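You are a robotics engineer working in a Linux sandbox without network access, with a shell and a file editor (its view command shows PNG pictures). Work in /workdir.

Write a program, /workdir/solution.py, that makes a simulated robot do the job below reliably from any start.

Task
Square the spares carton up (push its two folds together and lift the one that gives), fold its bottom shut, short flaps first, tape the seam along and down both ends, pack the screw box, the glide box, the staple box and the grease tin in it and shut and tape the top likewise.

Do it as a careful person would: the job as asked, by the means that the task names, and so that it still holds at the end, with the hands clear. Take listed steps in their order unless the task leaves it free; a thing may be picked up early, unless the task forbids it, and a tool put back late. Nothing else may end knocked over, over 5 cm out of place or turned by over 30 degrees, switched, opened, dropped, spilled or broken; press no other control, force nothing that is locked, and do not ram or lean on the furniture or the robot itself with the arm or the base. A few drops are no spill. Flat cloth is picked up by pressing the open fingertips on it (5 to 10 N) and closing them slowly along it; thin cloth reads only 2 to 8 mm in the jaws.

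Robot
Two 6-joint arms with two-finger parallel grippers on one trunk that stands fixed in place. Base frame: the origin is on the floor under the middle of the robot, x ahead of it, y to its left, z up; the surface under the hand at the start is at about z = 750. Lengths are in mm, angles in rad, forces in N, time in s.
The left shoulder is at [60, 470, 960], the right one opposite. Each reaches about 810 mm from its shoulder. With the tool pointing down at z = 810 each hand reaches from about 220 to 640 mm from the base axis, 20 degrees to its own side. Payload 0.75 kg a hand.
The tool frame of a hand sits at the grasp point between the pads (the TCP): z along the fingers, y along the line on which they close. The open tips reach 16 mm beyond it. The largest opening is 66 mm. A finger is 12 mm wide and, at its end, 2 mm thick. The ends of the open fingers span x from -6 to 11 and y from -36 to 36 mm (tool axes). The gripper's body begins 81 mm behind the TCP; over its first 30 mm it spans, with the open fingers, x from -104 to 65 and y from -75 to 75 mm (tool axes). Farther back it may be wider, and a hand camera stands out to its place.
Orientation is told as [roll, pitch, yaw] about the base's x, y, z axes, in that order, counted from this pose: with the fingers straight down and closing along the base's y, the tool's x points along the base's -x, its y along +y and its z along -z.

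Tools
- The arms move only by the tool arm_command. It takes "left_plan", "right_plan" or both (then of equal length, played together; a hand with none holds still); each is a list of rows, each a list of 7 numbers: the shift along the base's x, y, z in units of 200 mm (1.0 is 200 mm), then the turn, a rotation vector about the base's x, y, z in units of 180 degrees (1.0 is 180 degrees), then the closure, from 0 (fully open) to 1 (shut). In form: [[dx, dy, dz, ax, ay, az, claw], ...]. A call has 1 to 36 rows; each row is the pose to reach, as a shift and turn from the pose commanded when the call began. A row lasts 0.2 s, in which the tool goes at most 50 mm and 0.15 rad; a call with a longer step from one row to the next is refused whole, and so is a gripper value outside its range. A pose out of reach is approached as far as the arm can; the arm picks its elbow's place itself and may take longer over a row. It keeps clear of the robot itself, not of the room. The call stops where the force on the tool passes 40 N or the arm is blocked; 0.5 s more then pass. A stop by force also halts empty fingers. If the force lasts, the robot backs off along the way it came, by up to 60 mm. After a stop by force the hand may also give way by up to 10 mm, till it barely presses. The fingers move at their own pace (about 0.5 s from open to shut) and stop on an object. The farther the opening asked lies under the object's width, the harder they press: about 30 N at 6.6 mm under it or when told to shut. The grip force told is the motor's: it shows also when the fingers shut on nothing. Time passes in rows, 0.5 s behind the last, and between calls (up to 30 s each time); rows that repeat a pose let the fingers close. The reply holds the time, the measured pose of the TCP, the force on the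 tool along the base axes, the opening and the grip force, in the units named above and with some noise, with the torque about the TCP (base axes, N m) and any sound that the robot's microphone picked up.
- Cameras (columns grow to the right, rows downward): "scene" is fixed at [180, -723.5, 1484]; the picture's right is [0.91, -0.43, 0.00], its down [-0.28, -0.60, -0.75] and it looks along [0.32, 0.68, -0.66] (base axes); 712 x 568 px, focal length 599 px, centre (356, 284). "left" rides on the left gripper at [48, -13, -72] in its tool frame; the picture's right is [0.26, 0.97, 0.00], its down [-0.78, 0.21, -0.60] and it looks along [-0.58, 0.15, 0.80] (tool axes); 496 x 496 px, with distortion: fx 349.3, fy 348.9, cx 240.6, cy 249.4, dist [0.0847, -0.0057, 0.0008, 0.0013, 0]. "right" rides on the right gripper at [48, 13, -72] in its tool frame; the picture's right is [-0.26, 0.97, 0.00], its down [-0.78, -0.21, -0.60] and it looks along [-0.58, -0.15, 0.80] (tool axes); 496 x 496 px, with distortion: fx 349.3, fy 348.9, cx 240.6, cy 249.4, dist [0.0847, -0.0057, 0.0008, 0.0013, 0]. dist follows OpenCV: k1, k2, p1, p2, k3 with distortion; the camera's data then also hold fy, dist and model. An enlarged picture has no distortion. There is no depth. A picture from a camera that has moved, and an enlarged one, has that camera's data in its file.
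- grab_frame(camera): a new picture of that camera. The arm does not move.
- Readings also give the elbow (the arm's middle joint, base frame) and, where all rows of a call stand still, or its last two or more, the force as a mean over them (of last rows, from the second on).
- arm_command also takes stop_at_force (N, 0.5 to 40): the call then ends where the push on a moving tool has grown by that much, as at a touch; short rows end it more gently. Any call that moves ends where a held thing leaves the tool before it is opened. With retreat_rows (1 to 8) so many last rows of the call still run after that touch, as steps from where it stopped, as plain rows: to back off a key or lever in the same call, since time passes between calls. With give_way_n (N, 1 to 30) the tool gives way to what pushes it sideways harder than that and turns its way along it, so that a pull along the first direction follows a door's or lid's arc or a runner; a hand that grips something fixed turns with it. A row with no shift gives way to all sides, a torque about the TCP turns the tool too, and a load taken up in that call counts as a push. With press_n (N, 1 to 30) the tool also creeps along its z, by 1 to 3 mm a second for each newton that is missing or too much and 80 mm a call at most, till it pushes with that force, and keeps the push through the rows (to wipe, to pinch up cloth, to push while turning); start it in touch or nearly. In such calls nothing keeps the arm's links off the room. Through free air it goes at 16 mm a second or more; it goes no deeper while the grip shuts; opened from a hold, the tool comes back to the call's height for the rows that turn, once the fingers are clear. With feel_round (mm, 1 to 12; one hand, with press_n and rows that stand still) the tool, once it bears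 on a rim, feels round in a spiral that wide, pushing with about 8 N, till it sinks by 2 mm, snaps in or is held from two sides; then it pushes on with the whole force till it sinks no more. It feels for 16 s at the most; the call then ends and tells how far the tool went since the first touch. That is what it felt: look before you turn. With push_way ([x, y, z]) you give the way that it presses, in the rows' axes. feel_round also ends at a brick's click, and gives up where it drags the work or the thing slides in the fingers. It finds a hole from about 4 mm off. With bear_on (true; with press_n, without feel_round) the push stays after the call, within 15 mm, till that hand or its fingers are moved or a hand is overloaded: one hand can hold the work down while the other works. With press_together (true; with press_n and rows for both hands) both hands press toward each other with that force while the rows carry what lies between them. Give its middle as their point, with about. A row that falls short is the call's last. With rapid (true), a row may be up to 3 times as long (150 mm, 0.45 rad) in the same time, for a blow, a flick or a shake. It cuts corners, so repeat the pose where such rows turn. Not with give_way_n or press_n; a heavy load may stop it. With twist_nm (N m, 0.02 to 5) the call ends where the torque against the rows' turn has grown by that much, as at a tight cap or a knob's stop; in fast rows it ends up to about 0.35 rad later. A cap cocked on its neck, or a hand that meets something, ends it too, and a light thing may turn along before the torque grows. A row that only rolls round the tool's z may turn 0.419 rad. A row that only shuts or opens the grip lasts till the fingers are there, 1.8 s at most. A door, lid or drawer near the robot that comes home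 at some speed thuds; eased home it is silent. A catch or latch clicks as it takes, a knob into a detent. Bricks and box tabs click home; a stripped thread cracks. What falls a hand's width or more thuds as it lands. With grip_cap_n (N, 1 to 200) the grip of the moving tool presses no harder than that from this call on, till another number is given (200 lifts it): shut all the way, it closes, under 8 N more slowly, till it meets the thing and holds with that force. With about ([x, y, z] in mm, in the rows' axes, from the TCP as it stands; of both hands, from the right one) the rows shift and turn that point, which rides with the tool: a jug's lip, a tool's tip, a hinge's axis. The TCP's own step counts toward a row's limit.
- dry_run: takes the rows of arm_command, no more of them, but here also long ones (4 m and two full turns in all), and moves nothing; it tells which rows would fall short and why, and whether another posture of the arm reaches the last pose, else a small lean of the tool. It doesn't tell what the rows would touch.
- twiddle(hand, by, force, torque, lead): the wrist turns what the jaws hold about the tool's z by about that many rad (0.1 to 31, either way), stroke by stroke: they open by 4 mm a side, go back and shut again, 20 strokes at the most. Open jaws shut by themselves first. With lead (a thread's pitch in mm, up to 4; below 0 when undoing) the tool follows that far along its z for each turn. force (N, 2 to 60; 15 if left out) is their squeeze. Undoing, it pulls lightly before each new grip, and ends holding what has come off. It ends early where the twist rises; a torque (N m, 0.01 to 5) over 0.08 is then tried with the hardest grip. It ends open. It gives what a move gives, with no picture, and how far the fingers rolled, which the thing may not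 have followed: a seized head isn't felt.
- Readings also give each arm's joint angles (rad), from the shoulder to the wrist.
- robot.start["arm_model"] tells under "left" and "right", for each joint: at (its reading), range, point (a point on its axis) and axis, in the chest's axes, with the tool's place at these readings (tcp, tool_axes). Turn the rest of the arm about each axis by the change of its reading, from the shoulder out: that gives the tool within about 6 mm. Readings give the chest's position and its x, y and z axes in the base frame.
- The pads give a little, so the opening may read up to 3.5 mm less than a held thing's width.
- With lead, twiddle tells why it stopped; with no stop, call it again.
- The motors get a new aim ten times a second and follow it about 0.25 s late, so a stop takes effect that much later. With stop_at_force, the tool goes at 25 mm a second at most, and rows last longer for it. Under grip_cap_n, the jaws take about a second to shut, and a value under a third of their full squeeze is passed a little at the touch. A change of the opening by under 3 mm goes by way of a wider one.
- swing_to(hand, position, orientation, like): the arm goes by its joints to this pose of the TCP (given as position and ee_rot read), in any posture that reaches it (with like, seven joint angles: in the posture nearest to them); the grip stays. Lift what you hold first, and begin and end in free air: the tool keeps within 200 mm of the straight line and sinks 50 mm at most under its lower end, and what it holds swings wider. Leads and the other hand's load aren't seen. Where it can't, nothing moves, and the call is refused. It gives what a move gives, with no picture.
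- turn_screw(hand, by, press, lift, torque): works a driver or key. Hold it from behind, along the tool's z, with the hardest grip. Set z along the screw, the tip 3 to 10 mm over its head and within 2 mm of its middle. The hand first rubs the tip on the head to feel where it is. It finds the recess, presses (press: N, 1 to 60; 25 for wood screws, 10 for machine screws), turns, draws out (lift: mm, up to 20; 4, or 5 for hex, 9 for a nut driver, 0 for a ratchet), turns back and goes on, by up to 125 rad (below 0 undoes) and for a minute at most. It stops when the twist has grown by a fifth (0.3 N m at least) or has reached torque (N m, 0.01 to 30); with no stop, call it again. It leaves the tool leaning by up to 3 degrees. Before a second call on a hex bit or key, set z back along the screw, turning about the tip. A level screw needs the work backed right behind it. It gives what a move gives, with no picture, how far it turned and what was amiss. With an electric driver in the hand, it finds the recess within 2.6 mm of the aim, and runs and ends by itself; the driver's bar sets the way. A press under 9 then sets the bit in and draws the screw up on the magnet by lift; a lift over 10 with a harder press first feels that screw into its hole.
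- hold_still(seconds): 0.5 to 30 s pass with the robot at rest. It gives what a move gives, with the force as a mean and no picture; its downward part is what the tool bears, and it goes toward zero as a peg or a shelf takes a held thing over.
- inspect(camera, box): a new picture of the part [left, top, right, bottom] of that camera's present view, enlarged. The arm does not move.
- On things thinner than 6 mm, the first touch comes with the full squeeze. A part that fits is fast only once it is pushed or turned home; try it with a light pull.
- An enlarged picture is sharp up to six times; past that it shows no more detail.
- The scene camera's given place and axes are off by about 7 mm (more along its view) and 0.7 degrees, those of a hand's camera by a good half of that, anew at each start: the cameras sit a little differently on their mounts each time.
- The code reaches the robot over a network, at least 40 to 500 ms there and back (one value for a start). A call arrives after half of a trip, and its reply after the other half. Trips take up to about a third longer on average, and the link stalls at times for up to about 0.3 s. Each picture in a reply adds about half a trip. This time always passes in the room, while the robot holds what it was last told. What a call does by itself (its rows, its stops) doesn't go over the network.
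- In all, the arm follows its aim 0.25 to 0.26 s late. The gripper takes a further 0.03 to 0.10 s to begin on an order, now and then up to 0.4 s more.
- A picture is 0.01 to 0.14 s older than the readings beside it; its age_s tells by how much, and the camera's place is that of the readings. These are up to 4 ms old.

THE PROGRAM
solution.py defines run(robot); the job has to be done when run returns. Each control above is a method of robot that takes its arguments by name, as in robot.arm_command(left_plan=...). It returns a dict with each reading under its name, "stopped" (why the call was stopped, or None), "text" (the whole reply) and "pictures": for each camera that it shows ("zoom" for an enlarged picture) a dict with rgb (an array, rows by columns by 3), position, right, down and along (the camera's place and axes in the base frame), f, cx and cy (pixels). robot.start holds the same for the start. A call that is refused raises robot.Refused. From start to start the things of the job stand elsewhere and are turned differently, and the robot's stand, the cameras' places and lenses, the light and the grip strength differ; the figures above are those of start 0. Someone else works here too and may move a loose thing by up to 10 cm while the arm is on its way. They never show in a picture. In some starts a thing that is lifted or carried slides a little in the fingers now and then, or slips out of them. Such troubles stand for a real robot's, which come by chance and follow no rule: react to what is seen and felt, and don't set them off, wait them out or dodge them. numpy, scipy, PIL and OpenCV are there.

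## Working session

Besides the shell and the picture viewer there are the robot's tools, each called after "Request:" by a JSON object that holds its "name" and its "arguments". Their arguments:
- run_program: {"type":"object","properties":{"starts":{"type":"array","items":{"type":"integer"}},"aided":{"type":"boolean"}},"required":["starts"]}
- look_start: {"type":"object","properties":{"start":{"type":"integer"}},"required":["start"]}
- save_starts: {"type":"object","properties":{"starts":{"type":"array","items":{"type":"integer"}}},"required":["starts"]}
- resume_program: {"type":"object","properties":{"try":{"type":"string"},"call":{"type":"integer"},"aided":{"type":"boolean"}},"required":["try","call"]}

Start 0 reads:
t: 0.0
left_position: [317.9, 154.0, 1065.1]
left_ee_rot: [0.01, 0.009, -0.004]
left_ft_force: [0.0, 0.5, -0.5]
left_moment: [0.0, 0.0, -0.03]
left_opening: 66.1
left_finger_force: 0.1
left_joint angles: [0.887, 0.176, 0.0, 1.326, 0.002, 1.653, 0.881]
left_elbow: [131.9, 382.6, 1248.2]
right_position: [335.2, -110.2, 1005.9]
right_ee_rot: [-0.014, 0.01, 0.004]
right_ft_force: [0.0, 0.7, -0.8]
right_moment: [0.01, -0.03, -0.01]
right_opening: 66.1
right_finger_force: 0.1
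right_joint angles: [0.918, 0.342, 0.0, 1.285, 0.0, 1.532, 0.915]
right_elbow: [154.3, -345.5, 1219.8]
chest position: [-0.1, -0.0, 960.1]
chest axes: [[1.0, 0.0, 0.0], [0.0, 1.0, 0.0], [0.0, 0.0, 1.0]]
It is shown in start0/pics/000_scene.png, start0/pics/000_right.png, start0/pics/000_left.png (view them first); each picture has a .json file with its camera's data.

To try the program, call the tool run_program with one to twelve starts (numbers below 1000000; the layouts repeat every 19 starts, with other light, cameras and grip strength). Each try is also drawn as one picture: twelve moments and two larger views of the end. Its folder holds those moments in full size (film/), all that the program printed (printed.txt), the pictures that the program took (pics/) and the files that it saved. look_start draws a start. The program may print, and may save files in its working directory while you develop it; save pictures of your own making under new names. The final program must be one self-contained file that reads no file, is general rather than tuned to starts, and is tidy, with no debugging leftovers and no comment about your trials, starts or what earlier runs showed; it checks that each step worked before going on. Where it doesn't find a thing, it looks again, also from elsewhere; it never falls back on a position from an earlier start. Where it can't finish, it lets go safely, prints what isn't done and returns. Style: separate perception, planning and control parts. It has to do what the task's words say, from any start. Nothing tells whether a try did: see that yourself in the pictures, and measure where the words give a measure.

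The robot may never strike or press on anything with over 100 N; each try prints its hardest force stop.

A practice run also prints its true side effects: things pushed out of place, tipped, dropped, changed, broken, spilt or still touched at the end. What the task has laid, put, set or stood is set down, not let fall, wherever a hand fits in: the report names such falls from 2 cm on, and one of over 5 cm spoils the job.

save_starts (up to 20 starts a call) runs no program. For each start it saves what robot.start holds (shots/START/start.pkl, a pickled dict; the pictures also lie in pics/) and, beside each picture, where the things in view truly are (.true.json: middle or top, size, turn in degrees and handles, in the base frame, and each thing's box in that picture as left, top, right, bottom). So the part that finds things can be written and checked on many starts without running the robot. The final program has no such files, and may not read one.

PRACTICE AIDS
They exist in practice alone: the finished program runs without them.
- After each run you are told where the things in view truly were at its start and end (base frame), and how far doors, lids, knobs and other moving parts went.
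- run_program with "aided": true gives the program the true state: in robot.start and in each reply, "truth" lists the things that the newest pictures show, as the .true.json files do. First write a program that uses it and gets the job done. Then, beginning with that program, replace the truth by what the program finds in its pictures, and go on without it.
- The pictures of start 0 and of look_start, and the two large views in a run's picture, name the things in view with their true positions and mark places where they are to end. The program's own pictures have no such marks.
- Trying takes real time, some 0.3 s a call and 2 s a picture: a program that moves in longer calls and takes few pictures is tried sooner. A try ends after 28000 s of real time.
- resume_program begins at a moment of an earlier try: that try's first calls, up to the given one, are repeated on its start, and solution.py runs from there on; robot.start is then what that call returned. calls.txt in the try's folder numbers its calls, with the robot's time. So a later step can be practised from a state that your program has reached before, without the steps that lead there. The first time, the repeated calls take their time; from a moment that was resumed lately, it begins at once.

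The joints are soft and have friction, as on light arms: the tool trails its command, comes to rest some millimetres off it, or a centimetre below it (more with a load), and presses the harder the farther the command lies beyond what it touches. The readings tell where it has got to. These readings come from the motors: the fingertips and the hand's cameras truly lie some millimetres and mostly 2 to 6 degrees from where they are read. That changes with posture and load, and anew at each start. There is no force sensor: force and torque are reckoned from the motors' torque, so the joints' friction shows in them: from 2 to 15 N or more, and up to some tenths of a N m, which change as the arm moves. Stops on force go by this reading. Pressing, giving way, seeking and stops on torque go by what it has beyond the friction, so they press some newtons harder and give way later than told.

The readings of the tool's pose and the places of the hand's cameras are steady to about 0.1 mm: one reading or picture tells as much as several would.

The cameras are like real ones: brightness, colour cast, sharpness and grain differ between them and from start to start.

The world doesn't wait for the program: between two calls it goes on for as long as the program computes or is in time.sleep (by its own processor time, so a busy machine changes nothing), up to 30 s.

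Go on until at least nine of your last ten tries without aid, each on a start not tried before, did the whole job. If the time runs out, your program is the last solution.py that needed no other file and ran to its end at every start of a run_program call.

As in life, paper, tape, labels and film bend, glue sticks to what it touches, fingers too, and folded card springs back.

```bash
cd /workdir; ls -laR . | head -50; nproc; free -g; python3 -V; pip list 2>/dev/null | head -50
```

```text
.:
total 16
drwxr-xr-x  4 agent agent 4096 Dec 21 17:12 .
drwxr-xr-x 22 root  root  4096 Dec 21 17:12 ..
drwxr-xr-x  2 agent agent 4096 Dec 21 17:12 pics
drwxr-xr-x  3 agent agent 4096 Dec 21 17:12 start0

./pics:
total 8
drwxr-xr-x 2 agent agent 4096 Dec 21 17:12 .
drwxr-xr-x 4 agent agent 4096 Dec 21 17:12 ..

./start0:
total 12
drwxr-xr-x 3 agent agent 4096 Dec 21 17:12 .
drwxr-xr-x 4 agent agent 4096 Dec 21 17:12 ..
drwxr-xr-x 2 agent agent 4096 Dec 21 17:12 pics

./start0/pics:
total 1264
drwxr-xr-x 2 agent agent   4096 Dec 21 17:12 .
drwxr-xr-x 3 agent agent   4096 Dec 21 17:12 ..
-rw-r--r-- 1 agent agent    273 Jan  1  1970 000_left.json
-rw-r--r-- 1 agent agent 342246 Jan  1  1970 000_left.png
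-rw-r--r-- 1 agent agent    273 Jan  1  1970 000_right.json
-rw-r--r-- 1 agent agent 300434 Jan  1  1970 000_right.png
-rw-r--r-- 1 agent agent    194 Jan  1  1970 000_scene.json
-rw-r--r-- 1 agent agent 625075 Jan  1  1970 000_scene.png
2
               total        used        free      shared  buff/cache   available
Mem:               3           0           3           0           0           3
Swap:              0           0           0
Python 3.13.15
```

View /workdir/start0/pics/000_scene.png

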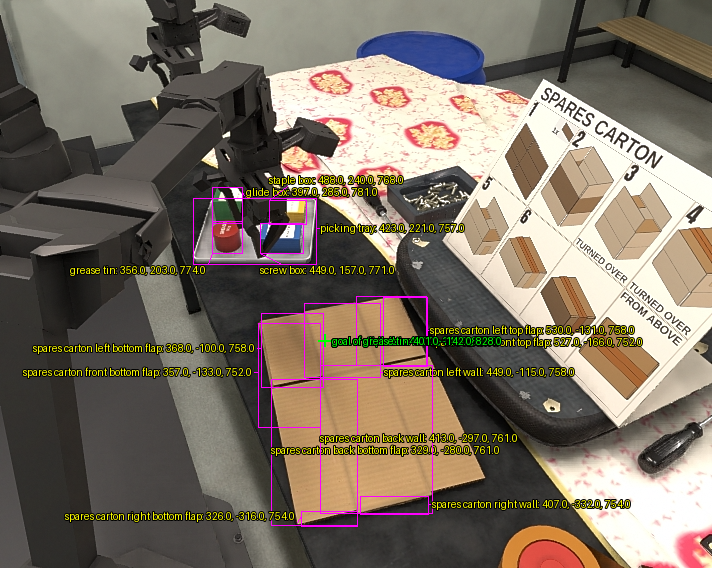

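View /workdir/start0/pics/000_right.png

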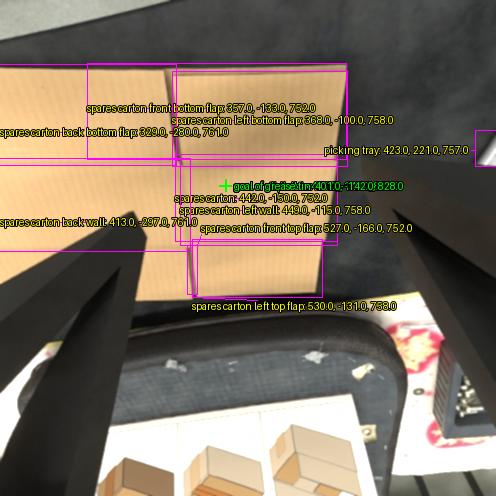

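View /workdir/start0/pics/000_left.png

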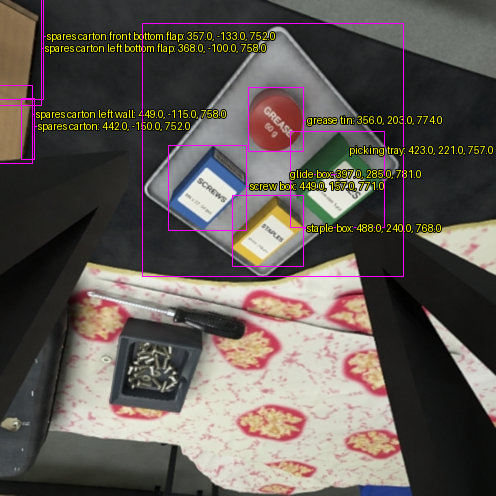

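Request:
{"name": "save_starts", "arguments": {"starts": [0,1,2,3,4,5,6,7,8,9,10,11,12,13,14,15,16,17,18]}}

```text
shots/0: start.pkl, pics/000_scene.true.json, pics/000_right.true.json, pics/000_left.true.json
shots/1: start.pkl, pics/000_scene.true.json, pics/000_right.true.json, pics/000_left.true.json
shots/2: start.pkl, pics/000_scene.true.json, pics/000_right.true.json, pics/000_left.true.json
shots/3: start.pkl, pics/000_scene.true.json, pics/000_right.true.json, pics/000_left.true.json
shots/4: start.pkl, pics/000_scene.true.json, pics/000_right.true.json, pics/000_left.true.json
shots/5: start.pkl, pics/000_scene.true.json, pics/000_right.true.json, pics/000_left.true.json
shots/6: start.pkl, pics/000_scene.true.json, pics/000_right.true.json, pics/000_left.true.json
shots/7: start.pkl, pics/000_scene.true.json, pics/000_right.true.json, pics/000_left.true.json
shots/8: start.pkl, pics/000_scene.true.json, pics/000_right.true.json, pics/000_left.true.json
shots/9: start.pkl, pics/000_scene.true.json, pics/000_right.true.json, pics/000_left.true.json
shots/10: start.pkl, pics/000_scene.true.json, pics/000_right.true.json, pics/000_left.true.json
shots/11: start.pkl, pics/000_scene.true.json, pics/000_right.true.json, pics/000_left.true.json
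shots/12: start.pkl, pics/000_scene.true.json, pics/000_right.true.json, pics/000_left.true.json
shots/13: start.pkl, pics/000_scene.true.json, pics/000_right.true.json, pics/000_left.true.json
shots/14: start.pkl, pics/000_scene.true.json, pics/000_right.true.json, pics/000_left.true.json
shots/15: start.pkl, pics/000_scene.true.json, pics/000_right.true.json, pics/000_left.true.json
shots/16: start.pkl, pics/000_scene.true.json, pics/000_right.true.json, pics/000_left.true.json
shots/17: start.pkl, pics/000_scene.true.json, pics/000_right.true.json, pics/000_left.true.json
shots/18: start.pkl, pics/000_scene.true.json, pics/000_right.true.json, pics/000_left.true.json
```

```bash
cd /workdir; cat start0/pics/*.json; python3 -c "
import numpy, scipy, cv2, PIL
print(numpy.__version__, scipy.__version__, cv2.__version__, PIL.__version__)"; python3 -c "import matplotlib; print(matplotlib.__version__)"; python3 -c "import mujoco"; python3 -c "import torch"; which gcc g++
```

```text
{"position": [270.3, 140.8, 1136.9], "right": [-0.2531, 0.9674, 0.0127], "down": [0.7819, 0.1969, 0.5914], "along": [0.5697, 0.1596, -0.8062], "f": 349.3, "cx": 240.6, "cy": 249.4, "fy": 348.9, "dist": [0.0847, -0.0057, 0.0008, 0.0013, 0], "model": "radial", "age_s": 0.13}{"position": [287.3, -96.4, 1077.9], "right": [0.252, 0.9676, -0.016], "down": [0.7827, -0.1941, 0.5913], "along": [0.569, -0.1615, -0.8063], "f": 349.3, "cx": 240.6, "cy": 249.4, "fy": 348.9, "dist": [0.0847, -0.0057, 0.0008, 0.0013, 0], "model": "radial", "age_s": 0.123}{"position": [180.0, -723.5, 1484.0], "right": [0.905, -0.4254, 0.0], "down": [-0.28, -0.5956, -0.7529], "along": [0.3203, 0.6813, -0.6582], "f": 599.1, "cx": 356.0, "cy": 284.0, "age_s": 0.113}2.3.5 1.16.1 4.12.0 12.3.0Traceback (most recent call last):
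  File "<string>", line 1, in <module>
    import matplotlib; print(matplotlib.__version__)
    ^^^^^^^^^^^^^^^^^
ModuleNotFoundError: No module named 'matplotlib'
Traceback (most recent call last):
  File "<string>", line 1, in <module>
    import torch
ModuleNotFoundError: No module named 'torch'
which: no gcc in (/usr/local/sbin:/usr/local/bin:/usr/sbin:/usr/bin:/sbin:/bin)
which: no g++ in (/usr/local/sbin:/usr/local/bin:/usr/sbin:/usr/bin:/sbin:/bin)
```

```bash
cd /workdir; python3 -c "import mujoco; print(mujoco.__version__)"; ls shots/0 shots/0/pics; cat shots/0/pics/000_scene.true.json; echo; python3 -c "
import pickle
s=pickle.load(open('shots/0/start.pkl','rb'))
for k,v in s.items():
    if k!='pictures': print(k, repr(v))
print({k:{a:(b if a!='rgb' else b.shape) for a,b in v.items()} for k,v in s['pictures'].items()})
"
```

```text
3.10.0
shots/0:
pics
start.pkl

shots/0/pics:
000_left.json
000_left.png
000_left.true.json
000_right.json
000_right.png
000_right.true.json
000_scene.json
000_scene.png
000_scene.true.json
{"time_s": 0.0, "things": [{"name": "spares carton", "centre": [442.0, -150.0, 752.0], "size": [220.0, 96.0, 4.0], "yaw": -101.0, "tilt": 0, "foot_top_z": [750.0, 754.0]}, {"name": "screw box", "centre": [449.0, 157.0, 771.0], "size": [50.0, 75.0, 35.0], "yaw": 64.0, "tilt": 0, "foot_top_z": [754.0, 789.0], "box": [260, 223, 303, 253]}, {"name": "spares carton inside", "top": [401.0, -142.0, 828.0], "size": [208.0, 138.0], "yaw": -101.0}, {"name": "glide box", "centre": [397.0, 285.0, 781.0], "size": [52.0, 70.0, 55.0], "yaw": 64.0, "tilt": 0, "foot_top_z": [754.0, 809.0], "box": [212, 187, 242, 223]}, {"name": "staple box", "centre": [488.0, 240.0, 768.0], "size": [45.0, 80.0, 28.0], "yaw": 64.0, "tilt": 0, "foot_top_z": [754.0, 782.0], "box":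 [269, 200, 306, 224]}, {"name": "grease tin", "centre": [356.0, 203.0, 774.0], "size": [52.0, 52.0, 40.0], "yaw": 64.0, "tilt": 0, "foot_top_z": [754.0, 794.0], "box": [212, 221, 242, 253]}, {"name": "spares carton left bottom flap", "centre": [368.0, -100.0, 758.0], "handles": [[334.0, -117.0, 759.0]], "moves": "turns", "axis": [-0.19, -0.98, 0.03], "pivot": [405.0, -107.0, 758.0], "now": 0.0, "shut_open": [90.0, 0.0], "box": [261, 313, 323, 387]}, {"name": "spares carton front bottom flap", "centre": [357.0, -133.0, 752.0], "handles": [[335.0, -93.0, 752.0]], "moves": "turns", "axis": [0.19, 0.98, 0.0], "pivot": [395.0, -141.0, 752.0], "now": 0.0, "shut_open": [90.0, 0.0], "box": [258, 323, 320, 427]}, {"name": "spares carton left wall", "centre": [449.0, -115.0, 758.0], "moves": "turns", "axis": [-0.98, 0.19, 0.0], "pivot": [434.0, -189.0, 759.0], "now": 2.0, "shut_open": [90.0, 0.0], "box": [304, 303, 380, 377]}, {"name": "spares carton back bottom flap", "centre": [329.0, -280.0, 761.0], "handles": [[293.0, -310.0, 761.0]], "moves": "turns", "axis": [-0.19, -0.98, 0.0], "pivot": [366.0, -288.0, 761.0], "now": 0.0, "shut_open": [90.0, 0.0], "box": [271, 379, 357, 525]}, {"name": "spares carton left top flap", "centre": [530.0, -131.0, 758.0], "handles": [[559.0, -137.0, 758.0]], "moves": "turns", "axis": [0.19, 0.98, -0.03], "pivot": [492.0, -124.0, 758.0], "now": 0.0, "shut_open": [90.0, 0.0], "box": [356, 296, 426, 365]}, {"name": "spares carton back wall", "centre": [413.0, -297.0, 761.0], "moves": "turns", "axis": [-0.98, 0.19, 0.0], "pivot": [392.0, -405.0, 759.0], "now": 178.0, "shut_open": [90.0, 0.0], "box": [320, 365, 432, 513]}, {"name": "spares carton front top flap", "centre": [527.0, -166.0, 752.0], "handles": [[556.0, -172.0, 752.0]], "moves": "turns",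 "axis": [-0.19, -0.98, 0.0], "pivot": [489.0, -159.0, 752.0], "now": 0.0, "shut_open": [90.0, 0.0], "box": [383, 297, 427, 366]}, {"name": "spares carton right bottom flap", "centre": [326.0, -316.0, 754.0], "handles": [[301.0, -286.0, 754.0]], "moves": "turns", "axis": [0.19, 0.98, -0.03], "pivot": [363.0, -323.0, 754.0], "now": -0.0, "shut_open": [90.0, 0.0], "box": [301, 511, 357, 526]}, {"name": "picking tray", "centre": [423.0, 221.0, 757.0], "size": [200.0, 220.0, 14.0], "yaw": 64.0, "tilt": 0, "foot_top_z": [750.0, 764.0], "box": [193, 198, 316, 264]}, {"name": "spares carton right wall", "centre": [407.0, -332.0, 754.0], "moves": "turns", "axis": [-0.98, 0.19, 0.0], "pivot": [421.0, -258.0, 753.0], "now": 2.0, "shut_open": [90.0, 0.0], "box": [360, 496, 428, 514]}]}
stopped None
text 't: 0.0\nleft_position: [317.9, 154.0, 1065.1]\nleft_ee_rot: [0.01, 0.009, -0.004]\nleft_ft_force: [0.0, 0.5, -0.5]\nleft_moment: [0.0, 0.0, -0.03]\nleft_opening: 66.1\nleft_finger_force: 0.1\nleft_joint angles: [0.887, 0.176, 0.0, 1.326, 0.002, 1.653, 0.881]\nleft_elbow: [131.9, 382.6, 1248.2]\nright_position: [335.2, -110.2, 1005.9]\nright_ee_rot: [-0.014, 0.01, 0.004]\nright_ft_force: [0.0, 0.7, -0.8]\nright_moment: [0.01, -0.03, -0.01]\nright_opening: 66.1\nright_finger_force: 0.1\nright_joint angles: [0.918, 0.342, 0.0, 1.285, 0.0, 1.532, 0.915]\nright_elbow: [154.3, -345.5, 1219.8]\nchest position: [-0.1, -0.0, 960.1]\nchest axes: [[1.0, 0.0, 0.0], [0.0, 1.0, 0.0], [0.0, 0.0, 1.0]]'
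t 0.0
left_position [317.9, 154.0, 1065.1]
left_ee_rot [0.01, 0.009, -0.004]
left_ft_force [0.0, 0.5, -0.5]
left_moment [0.0, 0.0, -0.03]
left_opening 66.1
left_finger_force 0.1
left_joint angles [0.887, 0.176, 0.0, 1.326, 0.002, 1.653, 0.881]
left_elbow [131.9, 382.6, 1248.2]
right_position [335.2, -110.2, 1005.9]
right_ee_rot [-0.014, 0.01, 0.004]
right_ft_force [0.0, 0.7, -0.8]
right_moment [0.01, -0.03, -0.01]
right_opening 66.1
right_finger_force 0.1
right_joint angles [0.918, 0.342, 0.0, 1.285, 0.0, 1.532, 0.915]
right_elbow [154.3, -345.5, 1219.8]
chest position [-0.1, -0.0, 960.1]
chest axes [[1.0, 0.0, 0.0], [0.0, 1.0, 0.0], [0.0, 0.0, 1.0]]
arm_model {'left': {'at': [0.88575, 0.17698, 0.0, 1.32645, 0.00105, 1.65283, 0.88174], 'range': [[-3.05433, 3.05433], [-1.81514, 1.22173], [0.0, 0.0], [0.03491, 3.10669], [-3.05433, 3.05433], [-1.8326, 2.19911], [-3.05433, 3.05433]], 'point': [[60.0, 470.0, -48.1], [60.0, 470.0, 0.0], [60.0, 470.0, 0.0], [130.5, 383.7, 284.8], [256.8, 229.1, 298.3], [319.9, 151.9, 305.0], [318.8, 153.0, 200.3]], 'axis': [[0.0, 0.0, -1.0], [0.7744, 0.6326, 0.0], [0.0, 0.0, 0.0], [0.7744, 0.6326, 0.0], [-0.6312, 0.7727, -0.0672], [0.7745, 0.6326, -0.001], [0.0101, -0.0108, 0.9999]], 'slides': [False, False, False, False, False, False, False], 'tcp': [317.9, 154.0, 105.3], 'tool_axes': [[-1.0, 0.0033, 0.0093], [0.0034, 0.9999, 0.0108], [-0.0093, 0.0108, -0.9999]]}, 'right': {'at': [0.91874, 0.34261, 0.0, 1.28474, 0.00035, 1.5317, 0.9142], 'range': [[-3.05433, 3.05433], [-1.81514, 1.22173], [0.0, 0.0], [0.03491, 3.10669], [-3.05433, 3.05433], [-1.8326, 2.19911], [-3.05433, 3.05433]], 'point': [[60.0, -470.0, -48.0], [60.0, -470.0, 0.0], [60.0, -470.0, 0.0], [155.2, -345.3, 262.6], [276.4, -186.6, 251.3], [336.9, -107.3, 245.6], [335.8, -108.7, 140.9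]], 'axis': [[0.0, 0.0, 1.0], [-0.7948, 0.6068, 0.0], [0.0, 0.0, 0.0], [-0.7948, 0.6068, 0.0], [0.6059, 0.7936, -0.0564], [-0.7948, 0.6068, 0.0003], [-0.0108, -0.0137, -0.9998]], 'slides': [False, False, False, False, False, False, False], 'tcp': [334.9, -110.0, 45.9], 'tool_axes': [[-0.9999, -0.0036, 0.0101], [-0.0037, 0.9999, -0.0136], [-0.01, -0.0137, -0.9999]]}}
{'scene': {'position': array([ 180. , -723.5, 1484. ]), 'right': array([ 0.905 , -0.4254,  0.    ]), 'down': array([-0.28  , -0.5956, -0.7529]), 'along': array([ 0.3203,  0.6813, -0.6582]), 'f': 599.1, 'cx': 356.0, 'cy': 284.0, 'age_s': 0.113, 'rgb': (568, 712, 3)}, 'right': {'position': array([ 287.3,  -96.4, 1077.9]), 'right': array([ 0.252 ,  0.9676, -0.016 ]), 'down': array([ 0.7827, -0.1941,  0.5913]), 'along': array([ 0.569 , -0.1615, -0.8063]), 'f': 349.3, 'cx': 240.6, 'cy': 249.4, 'fy': 348.9, 'dist': array([ 0.0847, -0.0057,  0.0008,  0.0013,  0.    ]), 'model': 'radial', 'age_s': 0.123, 'rgb': (496, 496, 3)}, 'left': {'position': array([ 270.3,  140.8, 1136.9]), 'right': array([-0.2531,  0.9674,  0.0127]), 'down': array([0.7819, 0.1969, 0.5914]), 'along': array([ 0.5697,  0.1596, -0.8062]), 'f': 349.3, 'cx': 240.6, 'cy': 249.4, 'fy': 348.9, 'dist': array([ 0.0847, -0.0057,  0.0008,  0.0013,  0.    ]), 'model': 'radial', 'age_s': 0.13, 'rgb': (496, 496, 3)}}
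```

```bash
cd /workdir; mkdir -p view; python3 -c "
import pickle, numpy as np
from PIL import Image, ImageDraw
ims=[pickle.load(open(f'shots/{i}/start.pkl','rb'))['pictures']['scene']['rgb'] for i in range(19)]
for k in range(0,19,4):
    sheet=Image.new('RGB',(1424,1136))
    for j,im in enumerate(ims[k:k+4]):
        I=Image.fromarray(im); ImageDraw.Draw(I).text((5,5),str(k+j),fill=(255,255,0)); sheet.paste(I,((j%2)*712,(j//2)*568))
    sheet.save(f'view/s{k}.png')
print([im.shape for im in ims])
"
python3 - <<'E'
import json,pickle
for i in range(19):
    s=pickle.load(open(f'/workdir/shots/{i}/start.pkl','rb'))
    T={}
    for c in ['scene','left','right']:
        for t in json.load(open(f'/workdir/shots/{i}/pics/000_{c}.true.json'))['things']: T[t['name']]=t
    print(i, s['pictures']['scene']['position'], s['left_position'], s['right_position'], s['chest position'])
    for n,t in T.items():
        if 'moves' not in t: print('    ',n,t.get('centre',t.get('top')),t['size'],t['yaw'])
E
```

```text
[(568, 712, 3), (568, 712, 3), (568, 712, 3), (568, 712, 3), (568, 712, 3), (568, 712, 3), (568, 712, 3), (568, 712, 3), (568, 712, 3), (568, 712, 3), (568, 712, 3), (568, 712, 3), (568, 712, 3), (568, 712, 3), (568, 712, 3), (568, 712, 3), (568, 712, 3), (568, 712, 3), (568, 712, 3)]
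0 [ 180.  -723.5 1484. ] [317.9, 154.0, 1065.1] [335.2, -110.2, 1005.9] [-0.1, -0.0, 960.1]
     spares carton [442.0, -150.0, 752.0] [220.0, 96.0, 4.0] -101.0
     screw box [449.0, 157.0, 771.0] [50.0, 75.0, 35.0] 64.0
     spares carton inside [401.0, -142.0, 828.0] [208.0, 138.0] -101.0
     glide box [397.0, 285.0, 781.0] [52.0, 70.0, 55.0] 64.0
     staple box [488.0, 240.0, 768.0] [45.0, 80.0, 28.0] 64.0
     grease tin [356.0, 203.0, 774.0] [52.0, 52.0, 40.0] 64.0
     picking tray [423.0, 221.0, 757.0] [200.0, 220.0, 14.0] 64.0
1 [  46.7  408.5 1664.9] [364.3, 203.6, 1031.8] [316.8, -155.0, 1054.3] [0.2, 0.0, 959.8]
     spares carton [429.0, -150.0, 752.0] [220.0, 96.0, 4.0] -90.0
     screw box [361.0, 214.0, 771.0] [50.0, 75.0, 35.0] -26.0
     spares carton inside [387.0, -150.0, 828.0] [208.0, 138.0] -90.0
     glide box [489.0, 268.0, 781.0] [52.0, 70.0, 55.0] -26.0
     staple box [445.0, 176.0, 768.0] [45.0, 80.0, 28.0] -26.0
     grease tin [406.0, 308.0, 774.0] [52.0, 52.0, 40.0] -26.0
     picking tray [425.0, 241.0, 757.0] [200.0, 220.0, 14.0] -26.0
     cross-head screwdriver [666.0, 150.0, 764.0] [237.0, 33.0, 28.0] -95.0
2 [ -19.2 -314.5 1656.1] [350.4, 402.7, 1063.0] [352.1, 17.9, 959.6] [-0.2, 0.1, 960.0]
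     spares carton [341.0, 27.0, 752.0] [220.0, 96.0, 4.0] -91.0
     screw box [327.0, 243.0, 771.0] [50.0, 75.0, 35.0] -12.0
     spares carton inside [298.0, 28.0, 828.0] [208.0, 138.0] -91.0
     glide box [438.0, 326.0, 781.0] [52.0, 70.0, 55.0] -12.0
     staple box [417.0, 226.0, 768.0] [45.0, 80.0, 28.0] -12.0
     grease tin [348.0, 345.0, 774.0] [52.0, 52.0, 40.0] -12.0
     screw [586.0, 124.0, 821.0] [11.0, 11.0, 26.0] -90.0
     picking tray [382.0, 284.0, 757.0] [200.0, 220.0, 14.0] -12.0
3 [ 268.3 -648.1 1570.8] [354.1, 220.5, 1045.2] [282.5, -58.5, 1049.7] [-0.0, -0.1, 960.1]
     spares carton [350.0, -94.0, 752.0] [220.0, 96.0, 4.0] -89.0
     screw box [411.0, 369.0, 771.0] [50.0, 75.0, 35.0] -161.0
     spares carton inside [308.0, -95.0, 828.0] [208.0, 138.0] -89.0
     glide box [358.0, 240.0, 781.0] [52.0, 70.0, 55.0] -161.0
     staple box [324.0, 336.0, 768.0] [45.0, 80.0, 28.0] -161.0
     grease tin [445.0, 270.0, 774.0] [52.0, 52.0, 40.0] -161.0
     picking tray [384.0, 304.0, 757.0] [200.0, 220.0, 14.0] -161.0
4 [   23.3 -1047.   2210.9] [324.9, 136.6, 993.8] [333.8, -113.9, 1033.0] [0.0, -0.0, 960.0]
     spares carton [407.0, -150.0, 752.0] [220.0, 96.0, 4.0] -100.0
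     screw box [355.0, 193.0, 771.0] [50.0, 75.0, 35.0] -11.0
     spares carton inside [365.0, -143.0, 828.0] [208.0, 138.0] -100.0
     glide box [465.0, 278.0, 781.0] [52.0, 70.0, 55.0] -11.0
     staple box [446.0, 178.0, 768.0] [45.0, 80.0, 28.0] -11.0
     grease tin [375.0, 296.0, 774.0] [52.0, 52.0, 40.0] -11.0
     picking tray [410.0, 236.0, 757.0] [200.0, 220.0, 14.0] -11.0
5 [ 235.2  521.4 1648.1] [397.7, 298.6, 1038.8] [283.1, -52.3, 1047.5] [-0.0, 0.0, 960.3]
     screw box [484.0, 350.0, 771.0] [50.0, 75.0, 35.0] -180.0
     spares carton inside [403.0, -64.0, 828.0] [208.0, 138.0] -93.0
     glide box [393.0, 246.0, 781.0] [52.0, 70.0, 55.0] -180.0
     staple box [392.0, 348.0, 768.0] [45.0, 80.0, 28.0] -180.0
     grease tin [485.0, 246.0, 774.0] [52.0, 52.0, 40.0] -180.0
     picking tray [439.0, 298.0, 757.0] [200.0, 220.0, 14.0] -180.0
     cross-head screwdriver [666.0, 250.0, 764.0] [237.0, 33.0, 28.0] -95.0
     screw [636.0, 74.0, 821.0] [11.0, 11.0, 26.0] -90.0
6 [ 340.  -861.3 1432.4] [347.5, 52.9, 961.7] [334.9, -249.7, 1059.0] [0.1, 0.1, 959.8]
     spares carton [429.0, -200.0, 752.0] [220.0, 96.0, 4.0] -90.0
     screw box [475.0, 156.0, 771.0] [50.0, 75.0, 35.0] 166.0
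     spares carton inside [387.0, -200.0, 828.0] [208.0, 138.0] -90.0
     glide box [361.0, 78.0, 781.0] [52.0, 70.0, 55.0] 166.0
     staple box [386.0, 177.0, 768.0] [45.0, 80.0, 28.0] 166.0
     grease tin [450.0, 55.0, 774.0] [52.0, 52.0, 40.0] 166.0
     picking tray [418.0, 117.0, 757.0] [200.0, 220.0, 14.0] 166.0
     screw [636.0, -76.0, 821.0] [11.0, 11.0, 26.0] -90.0
7 [ 277.8 -806.  1484.3] [333.4, 115.7, 1026.2] [318.3, -150.8, 1032.0] [0.1, 0.1, 960.0]
     spares carton [389.0, -217.0, 752.0] [220.0, 96.0, 4.0] -97.0
     screw box [350.0, 132.0, 771.0] [50.0, 75.0, 35.0] 9.0
     spares carton inside [348.0, -211.0, 828.0] [208.0, 138.0] -97.0
     glide box [426.0, 248.0, 781.0] [52.0, 70.0, 55.0] 9.0
     staple box [441.0, 147.0, 768.0] [45.0, 80.0, 28.0] 9.0
     grease tin [335.0, 235.0, 774.0] [52.0, 52.0, 40.0] 9.0
     picking tray [388.0, 190.0, 757.0] [200.0, 220.0, 14.0] 9.0
     screw [586.0, -76.0, 821.0] [11.0, 11.0, 26.0] -90.0
8 [ 159.3 -770.8 1402.7] [337.5, 101.7, 1031.8] [310.7, -168.1, 1078.7] [0.2, -0.2, 960.0]
     spares carton [393.0, -140.0, 752.0] [220.0, 96.0, 4.0] -91.0
     screw box [427.0, 107.0, 771.0] [50.0, 75.0, 35.0] 98.0
     spares carton inside [351.0, -140.0, 828.0] [208.0, 138.0] -91.0
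     glide box [311.0, 182.0, 781.0] [52.0, 70.0, 55.0] 98.0
     staple box [412.0, 197.0, 768.0] [45.0, 80.0, 28.0] 98.0
     grease tin [325.0, 91.0, 774.0] [52.0, 52.0, 40.0] 98.0
     picking tray [369.0, 145.0, 757.0] [200.0, 220.0, 14.0] 98.0
     screw [586.0, 24.0, 821.0] [11.0, 11.0, 26.0] -90.0
9 [-101.1  741.7 1948.1] [306.9, 448.2, 1091.6] [352.1, 10.6, 960.5] [0.1, 0.0, 960.0]
     spares carton [329.0, 0.0, 752.0] [220.0, 96.0, 4.0] -90.0
     screw box [355.0, 338.0, 771.0] [50.0, 75.0, 35.0] 88.0
     spares carton inside [287.0, 0.0, 828.0] [208.0, 138.0] -90.0
     glide box [253.0, 434.0, 781.0] [52.0, 70.0, 55.0] 88.0
     staple box [355.0, 430.0, 768.0] [45.0, 80.0, 28.0] 88.0
     grease tin [251.0, 342.0, 774.0] [52.0, 52.0, 40.0] 88.0
     carton leaflet [670.0, -110.0, 963.0] [420.0, 193.0, 265.0] -90.0
     picking tray [304.0, 386.0, 757.0] [200.0, 220.0, 14.0] 88.0
10 [ -94.9 -475.2 1538.6] [356.4, 217.3, 1025.9] [350.9, -25.6, 961.3] [-0.0, 0.1, 959.9]
     spares carton [336.0, -64.0, 752.0] [220.0, 96.0, 4.0] -93.0
     screw box [300.0, 220.0, 771.0] [50.0, 75.0, 35.0] 19.0
     spares carton inside [294.0, -62.0, 828.0] [208.0, 138.0] -93.0
     glide box [353.0, 348.0, 781.0] [52.0, 70.0, 55.0] 19.0
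     staple box [386.0, 252.0, 768.0] [45.0, 80.0, 28.0] 19.0
     grease tin [266.0, 318.0, 774.0] [52.0, 52.0, 40.0] 19.0
     screw [536.0, 74.0, 821.0] [11.0, 11.0, 26.0] -90.0
     picking tray [326.0, 284.0, 757.0] [200.0, 220.0, 14.0] 19.0
11 [ 204.1 -705.  1552.1] [411.7, 239.0, 1004.1] [333.3, -113.3, 985.0] [0.0, 0.1, 960.0]
     spares carton [370.0, -106.0, 752.0] [220.0, 96.0, 4.0] -92.0
     screw box [384.0, 136.0, 771.0] [50.0, 75.0, 35.0] 96.0
     spares carton inside [328.0, -105.0, 828.0] [208.0, 138.0] -92.0
     glide box [270.0, 216.0, 781.0] [52.0, 70.0, 55.0] 96.0
     staple box [372.0, 227.0, 768.0] [45.0, 80.0, 28.0] 96.0
     grease tin [280.0, 125.0, 774.0] [52.0, 52.0, 40.0] 96.0
     screw [536.0, -26.0, 821.0] [11.0, 11.0, 26.0] -90.0
     picking tray [327.0, 176.0, 757.0] [200.0, 220.0, 14.0] 96.0
     cross-head screwdriver [566.0, 150.0, 764.0] [237.0, 33.0, 28.0] -95.0
12 [  -5.2  762.3 1889.9] [452.1, 380.5, 1053.9] [351.5, -9.1, 961.5] [0.0, 0.0, 960.1]
     spares carton [385.0, -47.0, 752.0] [220.0, 96.0, 4.0] -100.0
     screw box [371.0, 320.0, 772.0] [50.0, 75.0, 35.0] 0.0
     spares carton inside [344.0, -39.0, 828.0] [208.0, 138.0] -100.0
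     glide box [463.0, 423.0, 783.0] [52.0, 70.0, 55.0] 0.0
     staple box [463.0, 321.0, 769.0] [45.0, 80.0, 28.0] 0.0
     grease tin [371.0, 424.0, 776.0] [52.0, 52.0, 40.0] 0.0
     picking tray [416.0, 371.0, 758.0] [200.0, 220.0, 14.0] 0.0
     cross-head screwdriver [616.0, 300.0, 764.0] [237.0, 33.0, 28.0] -95.0
13 [-468.9  893.2 2093.3] [351.3, 225.5, 1041.0] [349.8, -41.4, 962.0] [-0.0, -0.1, 960.1]
     spares carton [434.0, -67.0, 752.0] [220.0, 96.0, 4.0] -83.0
     screw box [504.0, 346.0, 771.0] [50.0, 75.0, 35.0] 114.0
     spares carton inside [392.0, -72.0, 828.0] [208.0, 138.0] -83.0
     glide box [372.0, 388.0, 781.0] [52.0, 70.0, 55.0] 114.0
     staple box [465.0, 429.0, 768.0] [45.0, 80.0, 28.0] 114.0
     grease tin [409.0, 304.0, 774.0] [52.0, 52.0, 40.0] 114.0
     picking tray [438.0, 367.0, 757.0] [200.0, 220.0, 14.0] 114.0
     screw [636.0, 74.0, 821.0] [11.0, 11.0, 26.0] -90.0
14 [  12.4  261.  1781.6] [314.2, 337.9, 1086.6] [352.3, -2.4, 961.4] [-0.0, -0.1, 960.1]
     spares carton [329.0, 0.0, 752.0] [220.0, 96.0, 4.0] -90.0
     screw box [259.0, 306.0, 771.0] [50.0, 75.0, 35.0] 5.0
     spares carton inside [287.0, 0.0, 828.0] [208.0, 138.0] -90.0
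     glide box [342.0, 418.0, 781.0] [52.0, 70.0, 55.0] 5.0
     staple box [350.0, 316.0, 768.0] [45.0, 80.0, 28.0] 5.0
     grease tin [250.0, 410.0, 774.0] [52.0, 52.0, 40.0] 5.0
     carton leaflet [670.0, -110.0, 963.0] [420.0, 193.0, 265.0] -90.0
     picking tray [300.0, 362.0, 757.0] [200.0, 220.0, 14.0] 5.0
15 [ 103.9 -682.7 1556.8] [323.9, 140.5, 1028.5] [362.2, -206.5, 1033.5] [-0.0, 0.0, 960.1]
     spares carton [362.0, -162.0, 752.0] [220.0, 96.0, 4.0] -89.0
     screw box [354.0, 271.0, 771.0] [50.0, 75.0, 35.0] -167.0
     spares carton inside [320.0, -164.0, 828.0] [208.0, 138.0] -89.0
     glide box [288.0, 149.0, 781.0] [52.0, 70.0, 55.0] -167.0
     staple box [265.0, 248.0, 768.0] [45.0, 80.0, 28.0] -167.0
     grease tin [378.0, 170.0, 774.0] [52.0, 52.0, 40.0] -167.0
     picking tray [321.0, 210.0, 757.0] [200.0, 220.0, 14.0] -167.0
16 [-397.7  867.5 2110.3] [331.5, 254.6, 1058.7] [337.2, -101.1, 1000.4] [-0.1, 0.1, 960.2]
     spares carton [421.0, -57.0, 752.0] [220.0, 96.0, 4.0] -90.0
     screw box [372.0, 225.0, 771.0] [50.0, 75.0, 35.0] 2.0
     spares carton inside [379.0, -57.0, 828.0] [208.0, 138.0] -90.0
     glide box [460.0, 333.0, 781.0] [52.0, 70.0, 55.0] 2.0
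     staple box [464.0, 231.0, 768.0] [45.0, 80.0, 28.0] 2.0
     grease tin [368.0, 329.0, 774.0] [52.0, 52.0, 40.0] 2.0
     picking tray [416.0, 279.0, 757.0] [200.0, 220.0, 14.0] 2.0
     screw [636.0, 24.0, 821.0] [11.0, 11.0, 26.0] -90.0
17 [-182.7  455.7 1387.2] [308.5, 172.0, 1062.8] [273.4, -92.5, 1077.7] [0.2, 0.1, 959.9]
     spares carton [379.0, -100.0, 752.0] [220.0, 96.0, 4.0] -90.0
     screw box [328.0, 226.0, 771.0] [50.0, 75.0, 35.0] -90.0
     spares carton inside [337.0, -100.0, 828.0] [208.0, 138.0] -90.0
     glide box [432.0, 134.0, 781.0] [52.0, 70.0, 55.0] -90.0
     staple box [330.0, 134.0, 768.0] [45.0, 80.0, 28.0] -90.0
     grease tin [432.0, 226.0, 774.0] [52.0, 52.0, 40.0] -90.0
     picking tray [380.0, 180.0, 757.0] [200.0, 220.0, 14.0] -90.0
     screw [586.0, 24.0, 821.0] [11.0, 11.0, 26.0] -90.0
18 [ 180.4 -713.  1487.1] [368.8, 196.5, 1039.6] [342.7, -82.4, 1035.1] [-0.0, -0.0, 960.0]
     spares carton [404.0, -136.0, 752.0] [220.0, 96.0, 4.0] -107.0
     screw box [449.0, 282.0, 771.0] [50.0, 75.0, 35.0] 109.0
     spares carton inside [363.0, -124.0, 828.0] [208.0, 138.0] -107.0
     glide box [321.0, 334.0, 781.0] [52.0, 70.0, 55.0] 109.0
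     staple box [417.0, 368.0, 768.0] [45.0, 80.0, 28.0] 109.0
     grease tin [351.0, 247.0, 774.0] [52.0, 52.0, 40.0] 109.0
     picking tray [385.0, 308.0, 757.0] [200.0, 220.0, 14.0] 109.0
     screw [586.0, 24.0, 821.0] [11.0, 11.0, 26.0] -90.0
```

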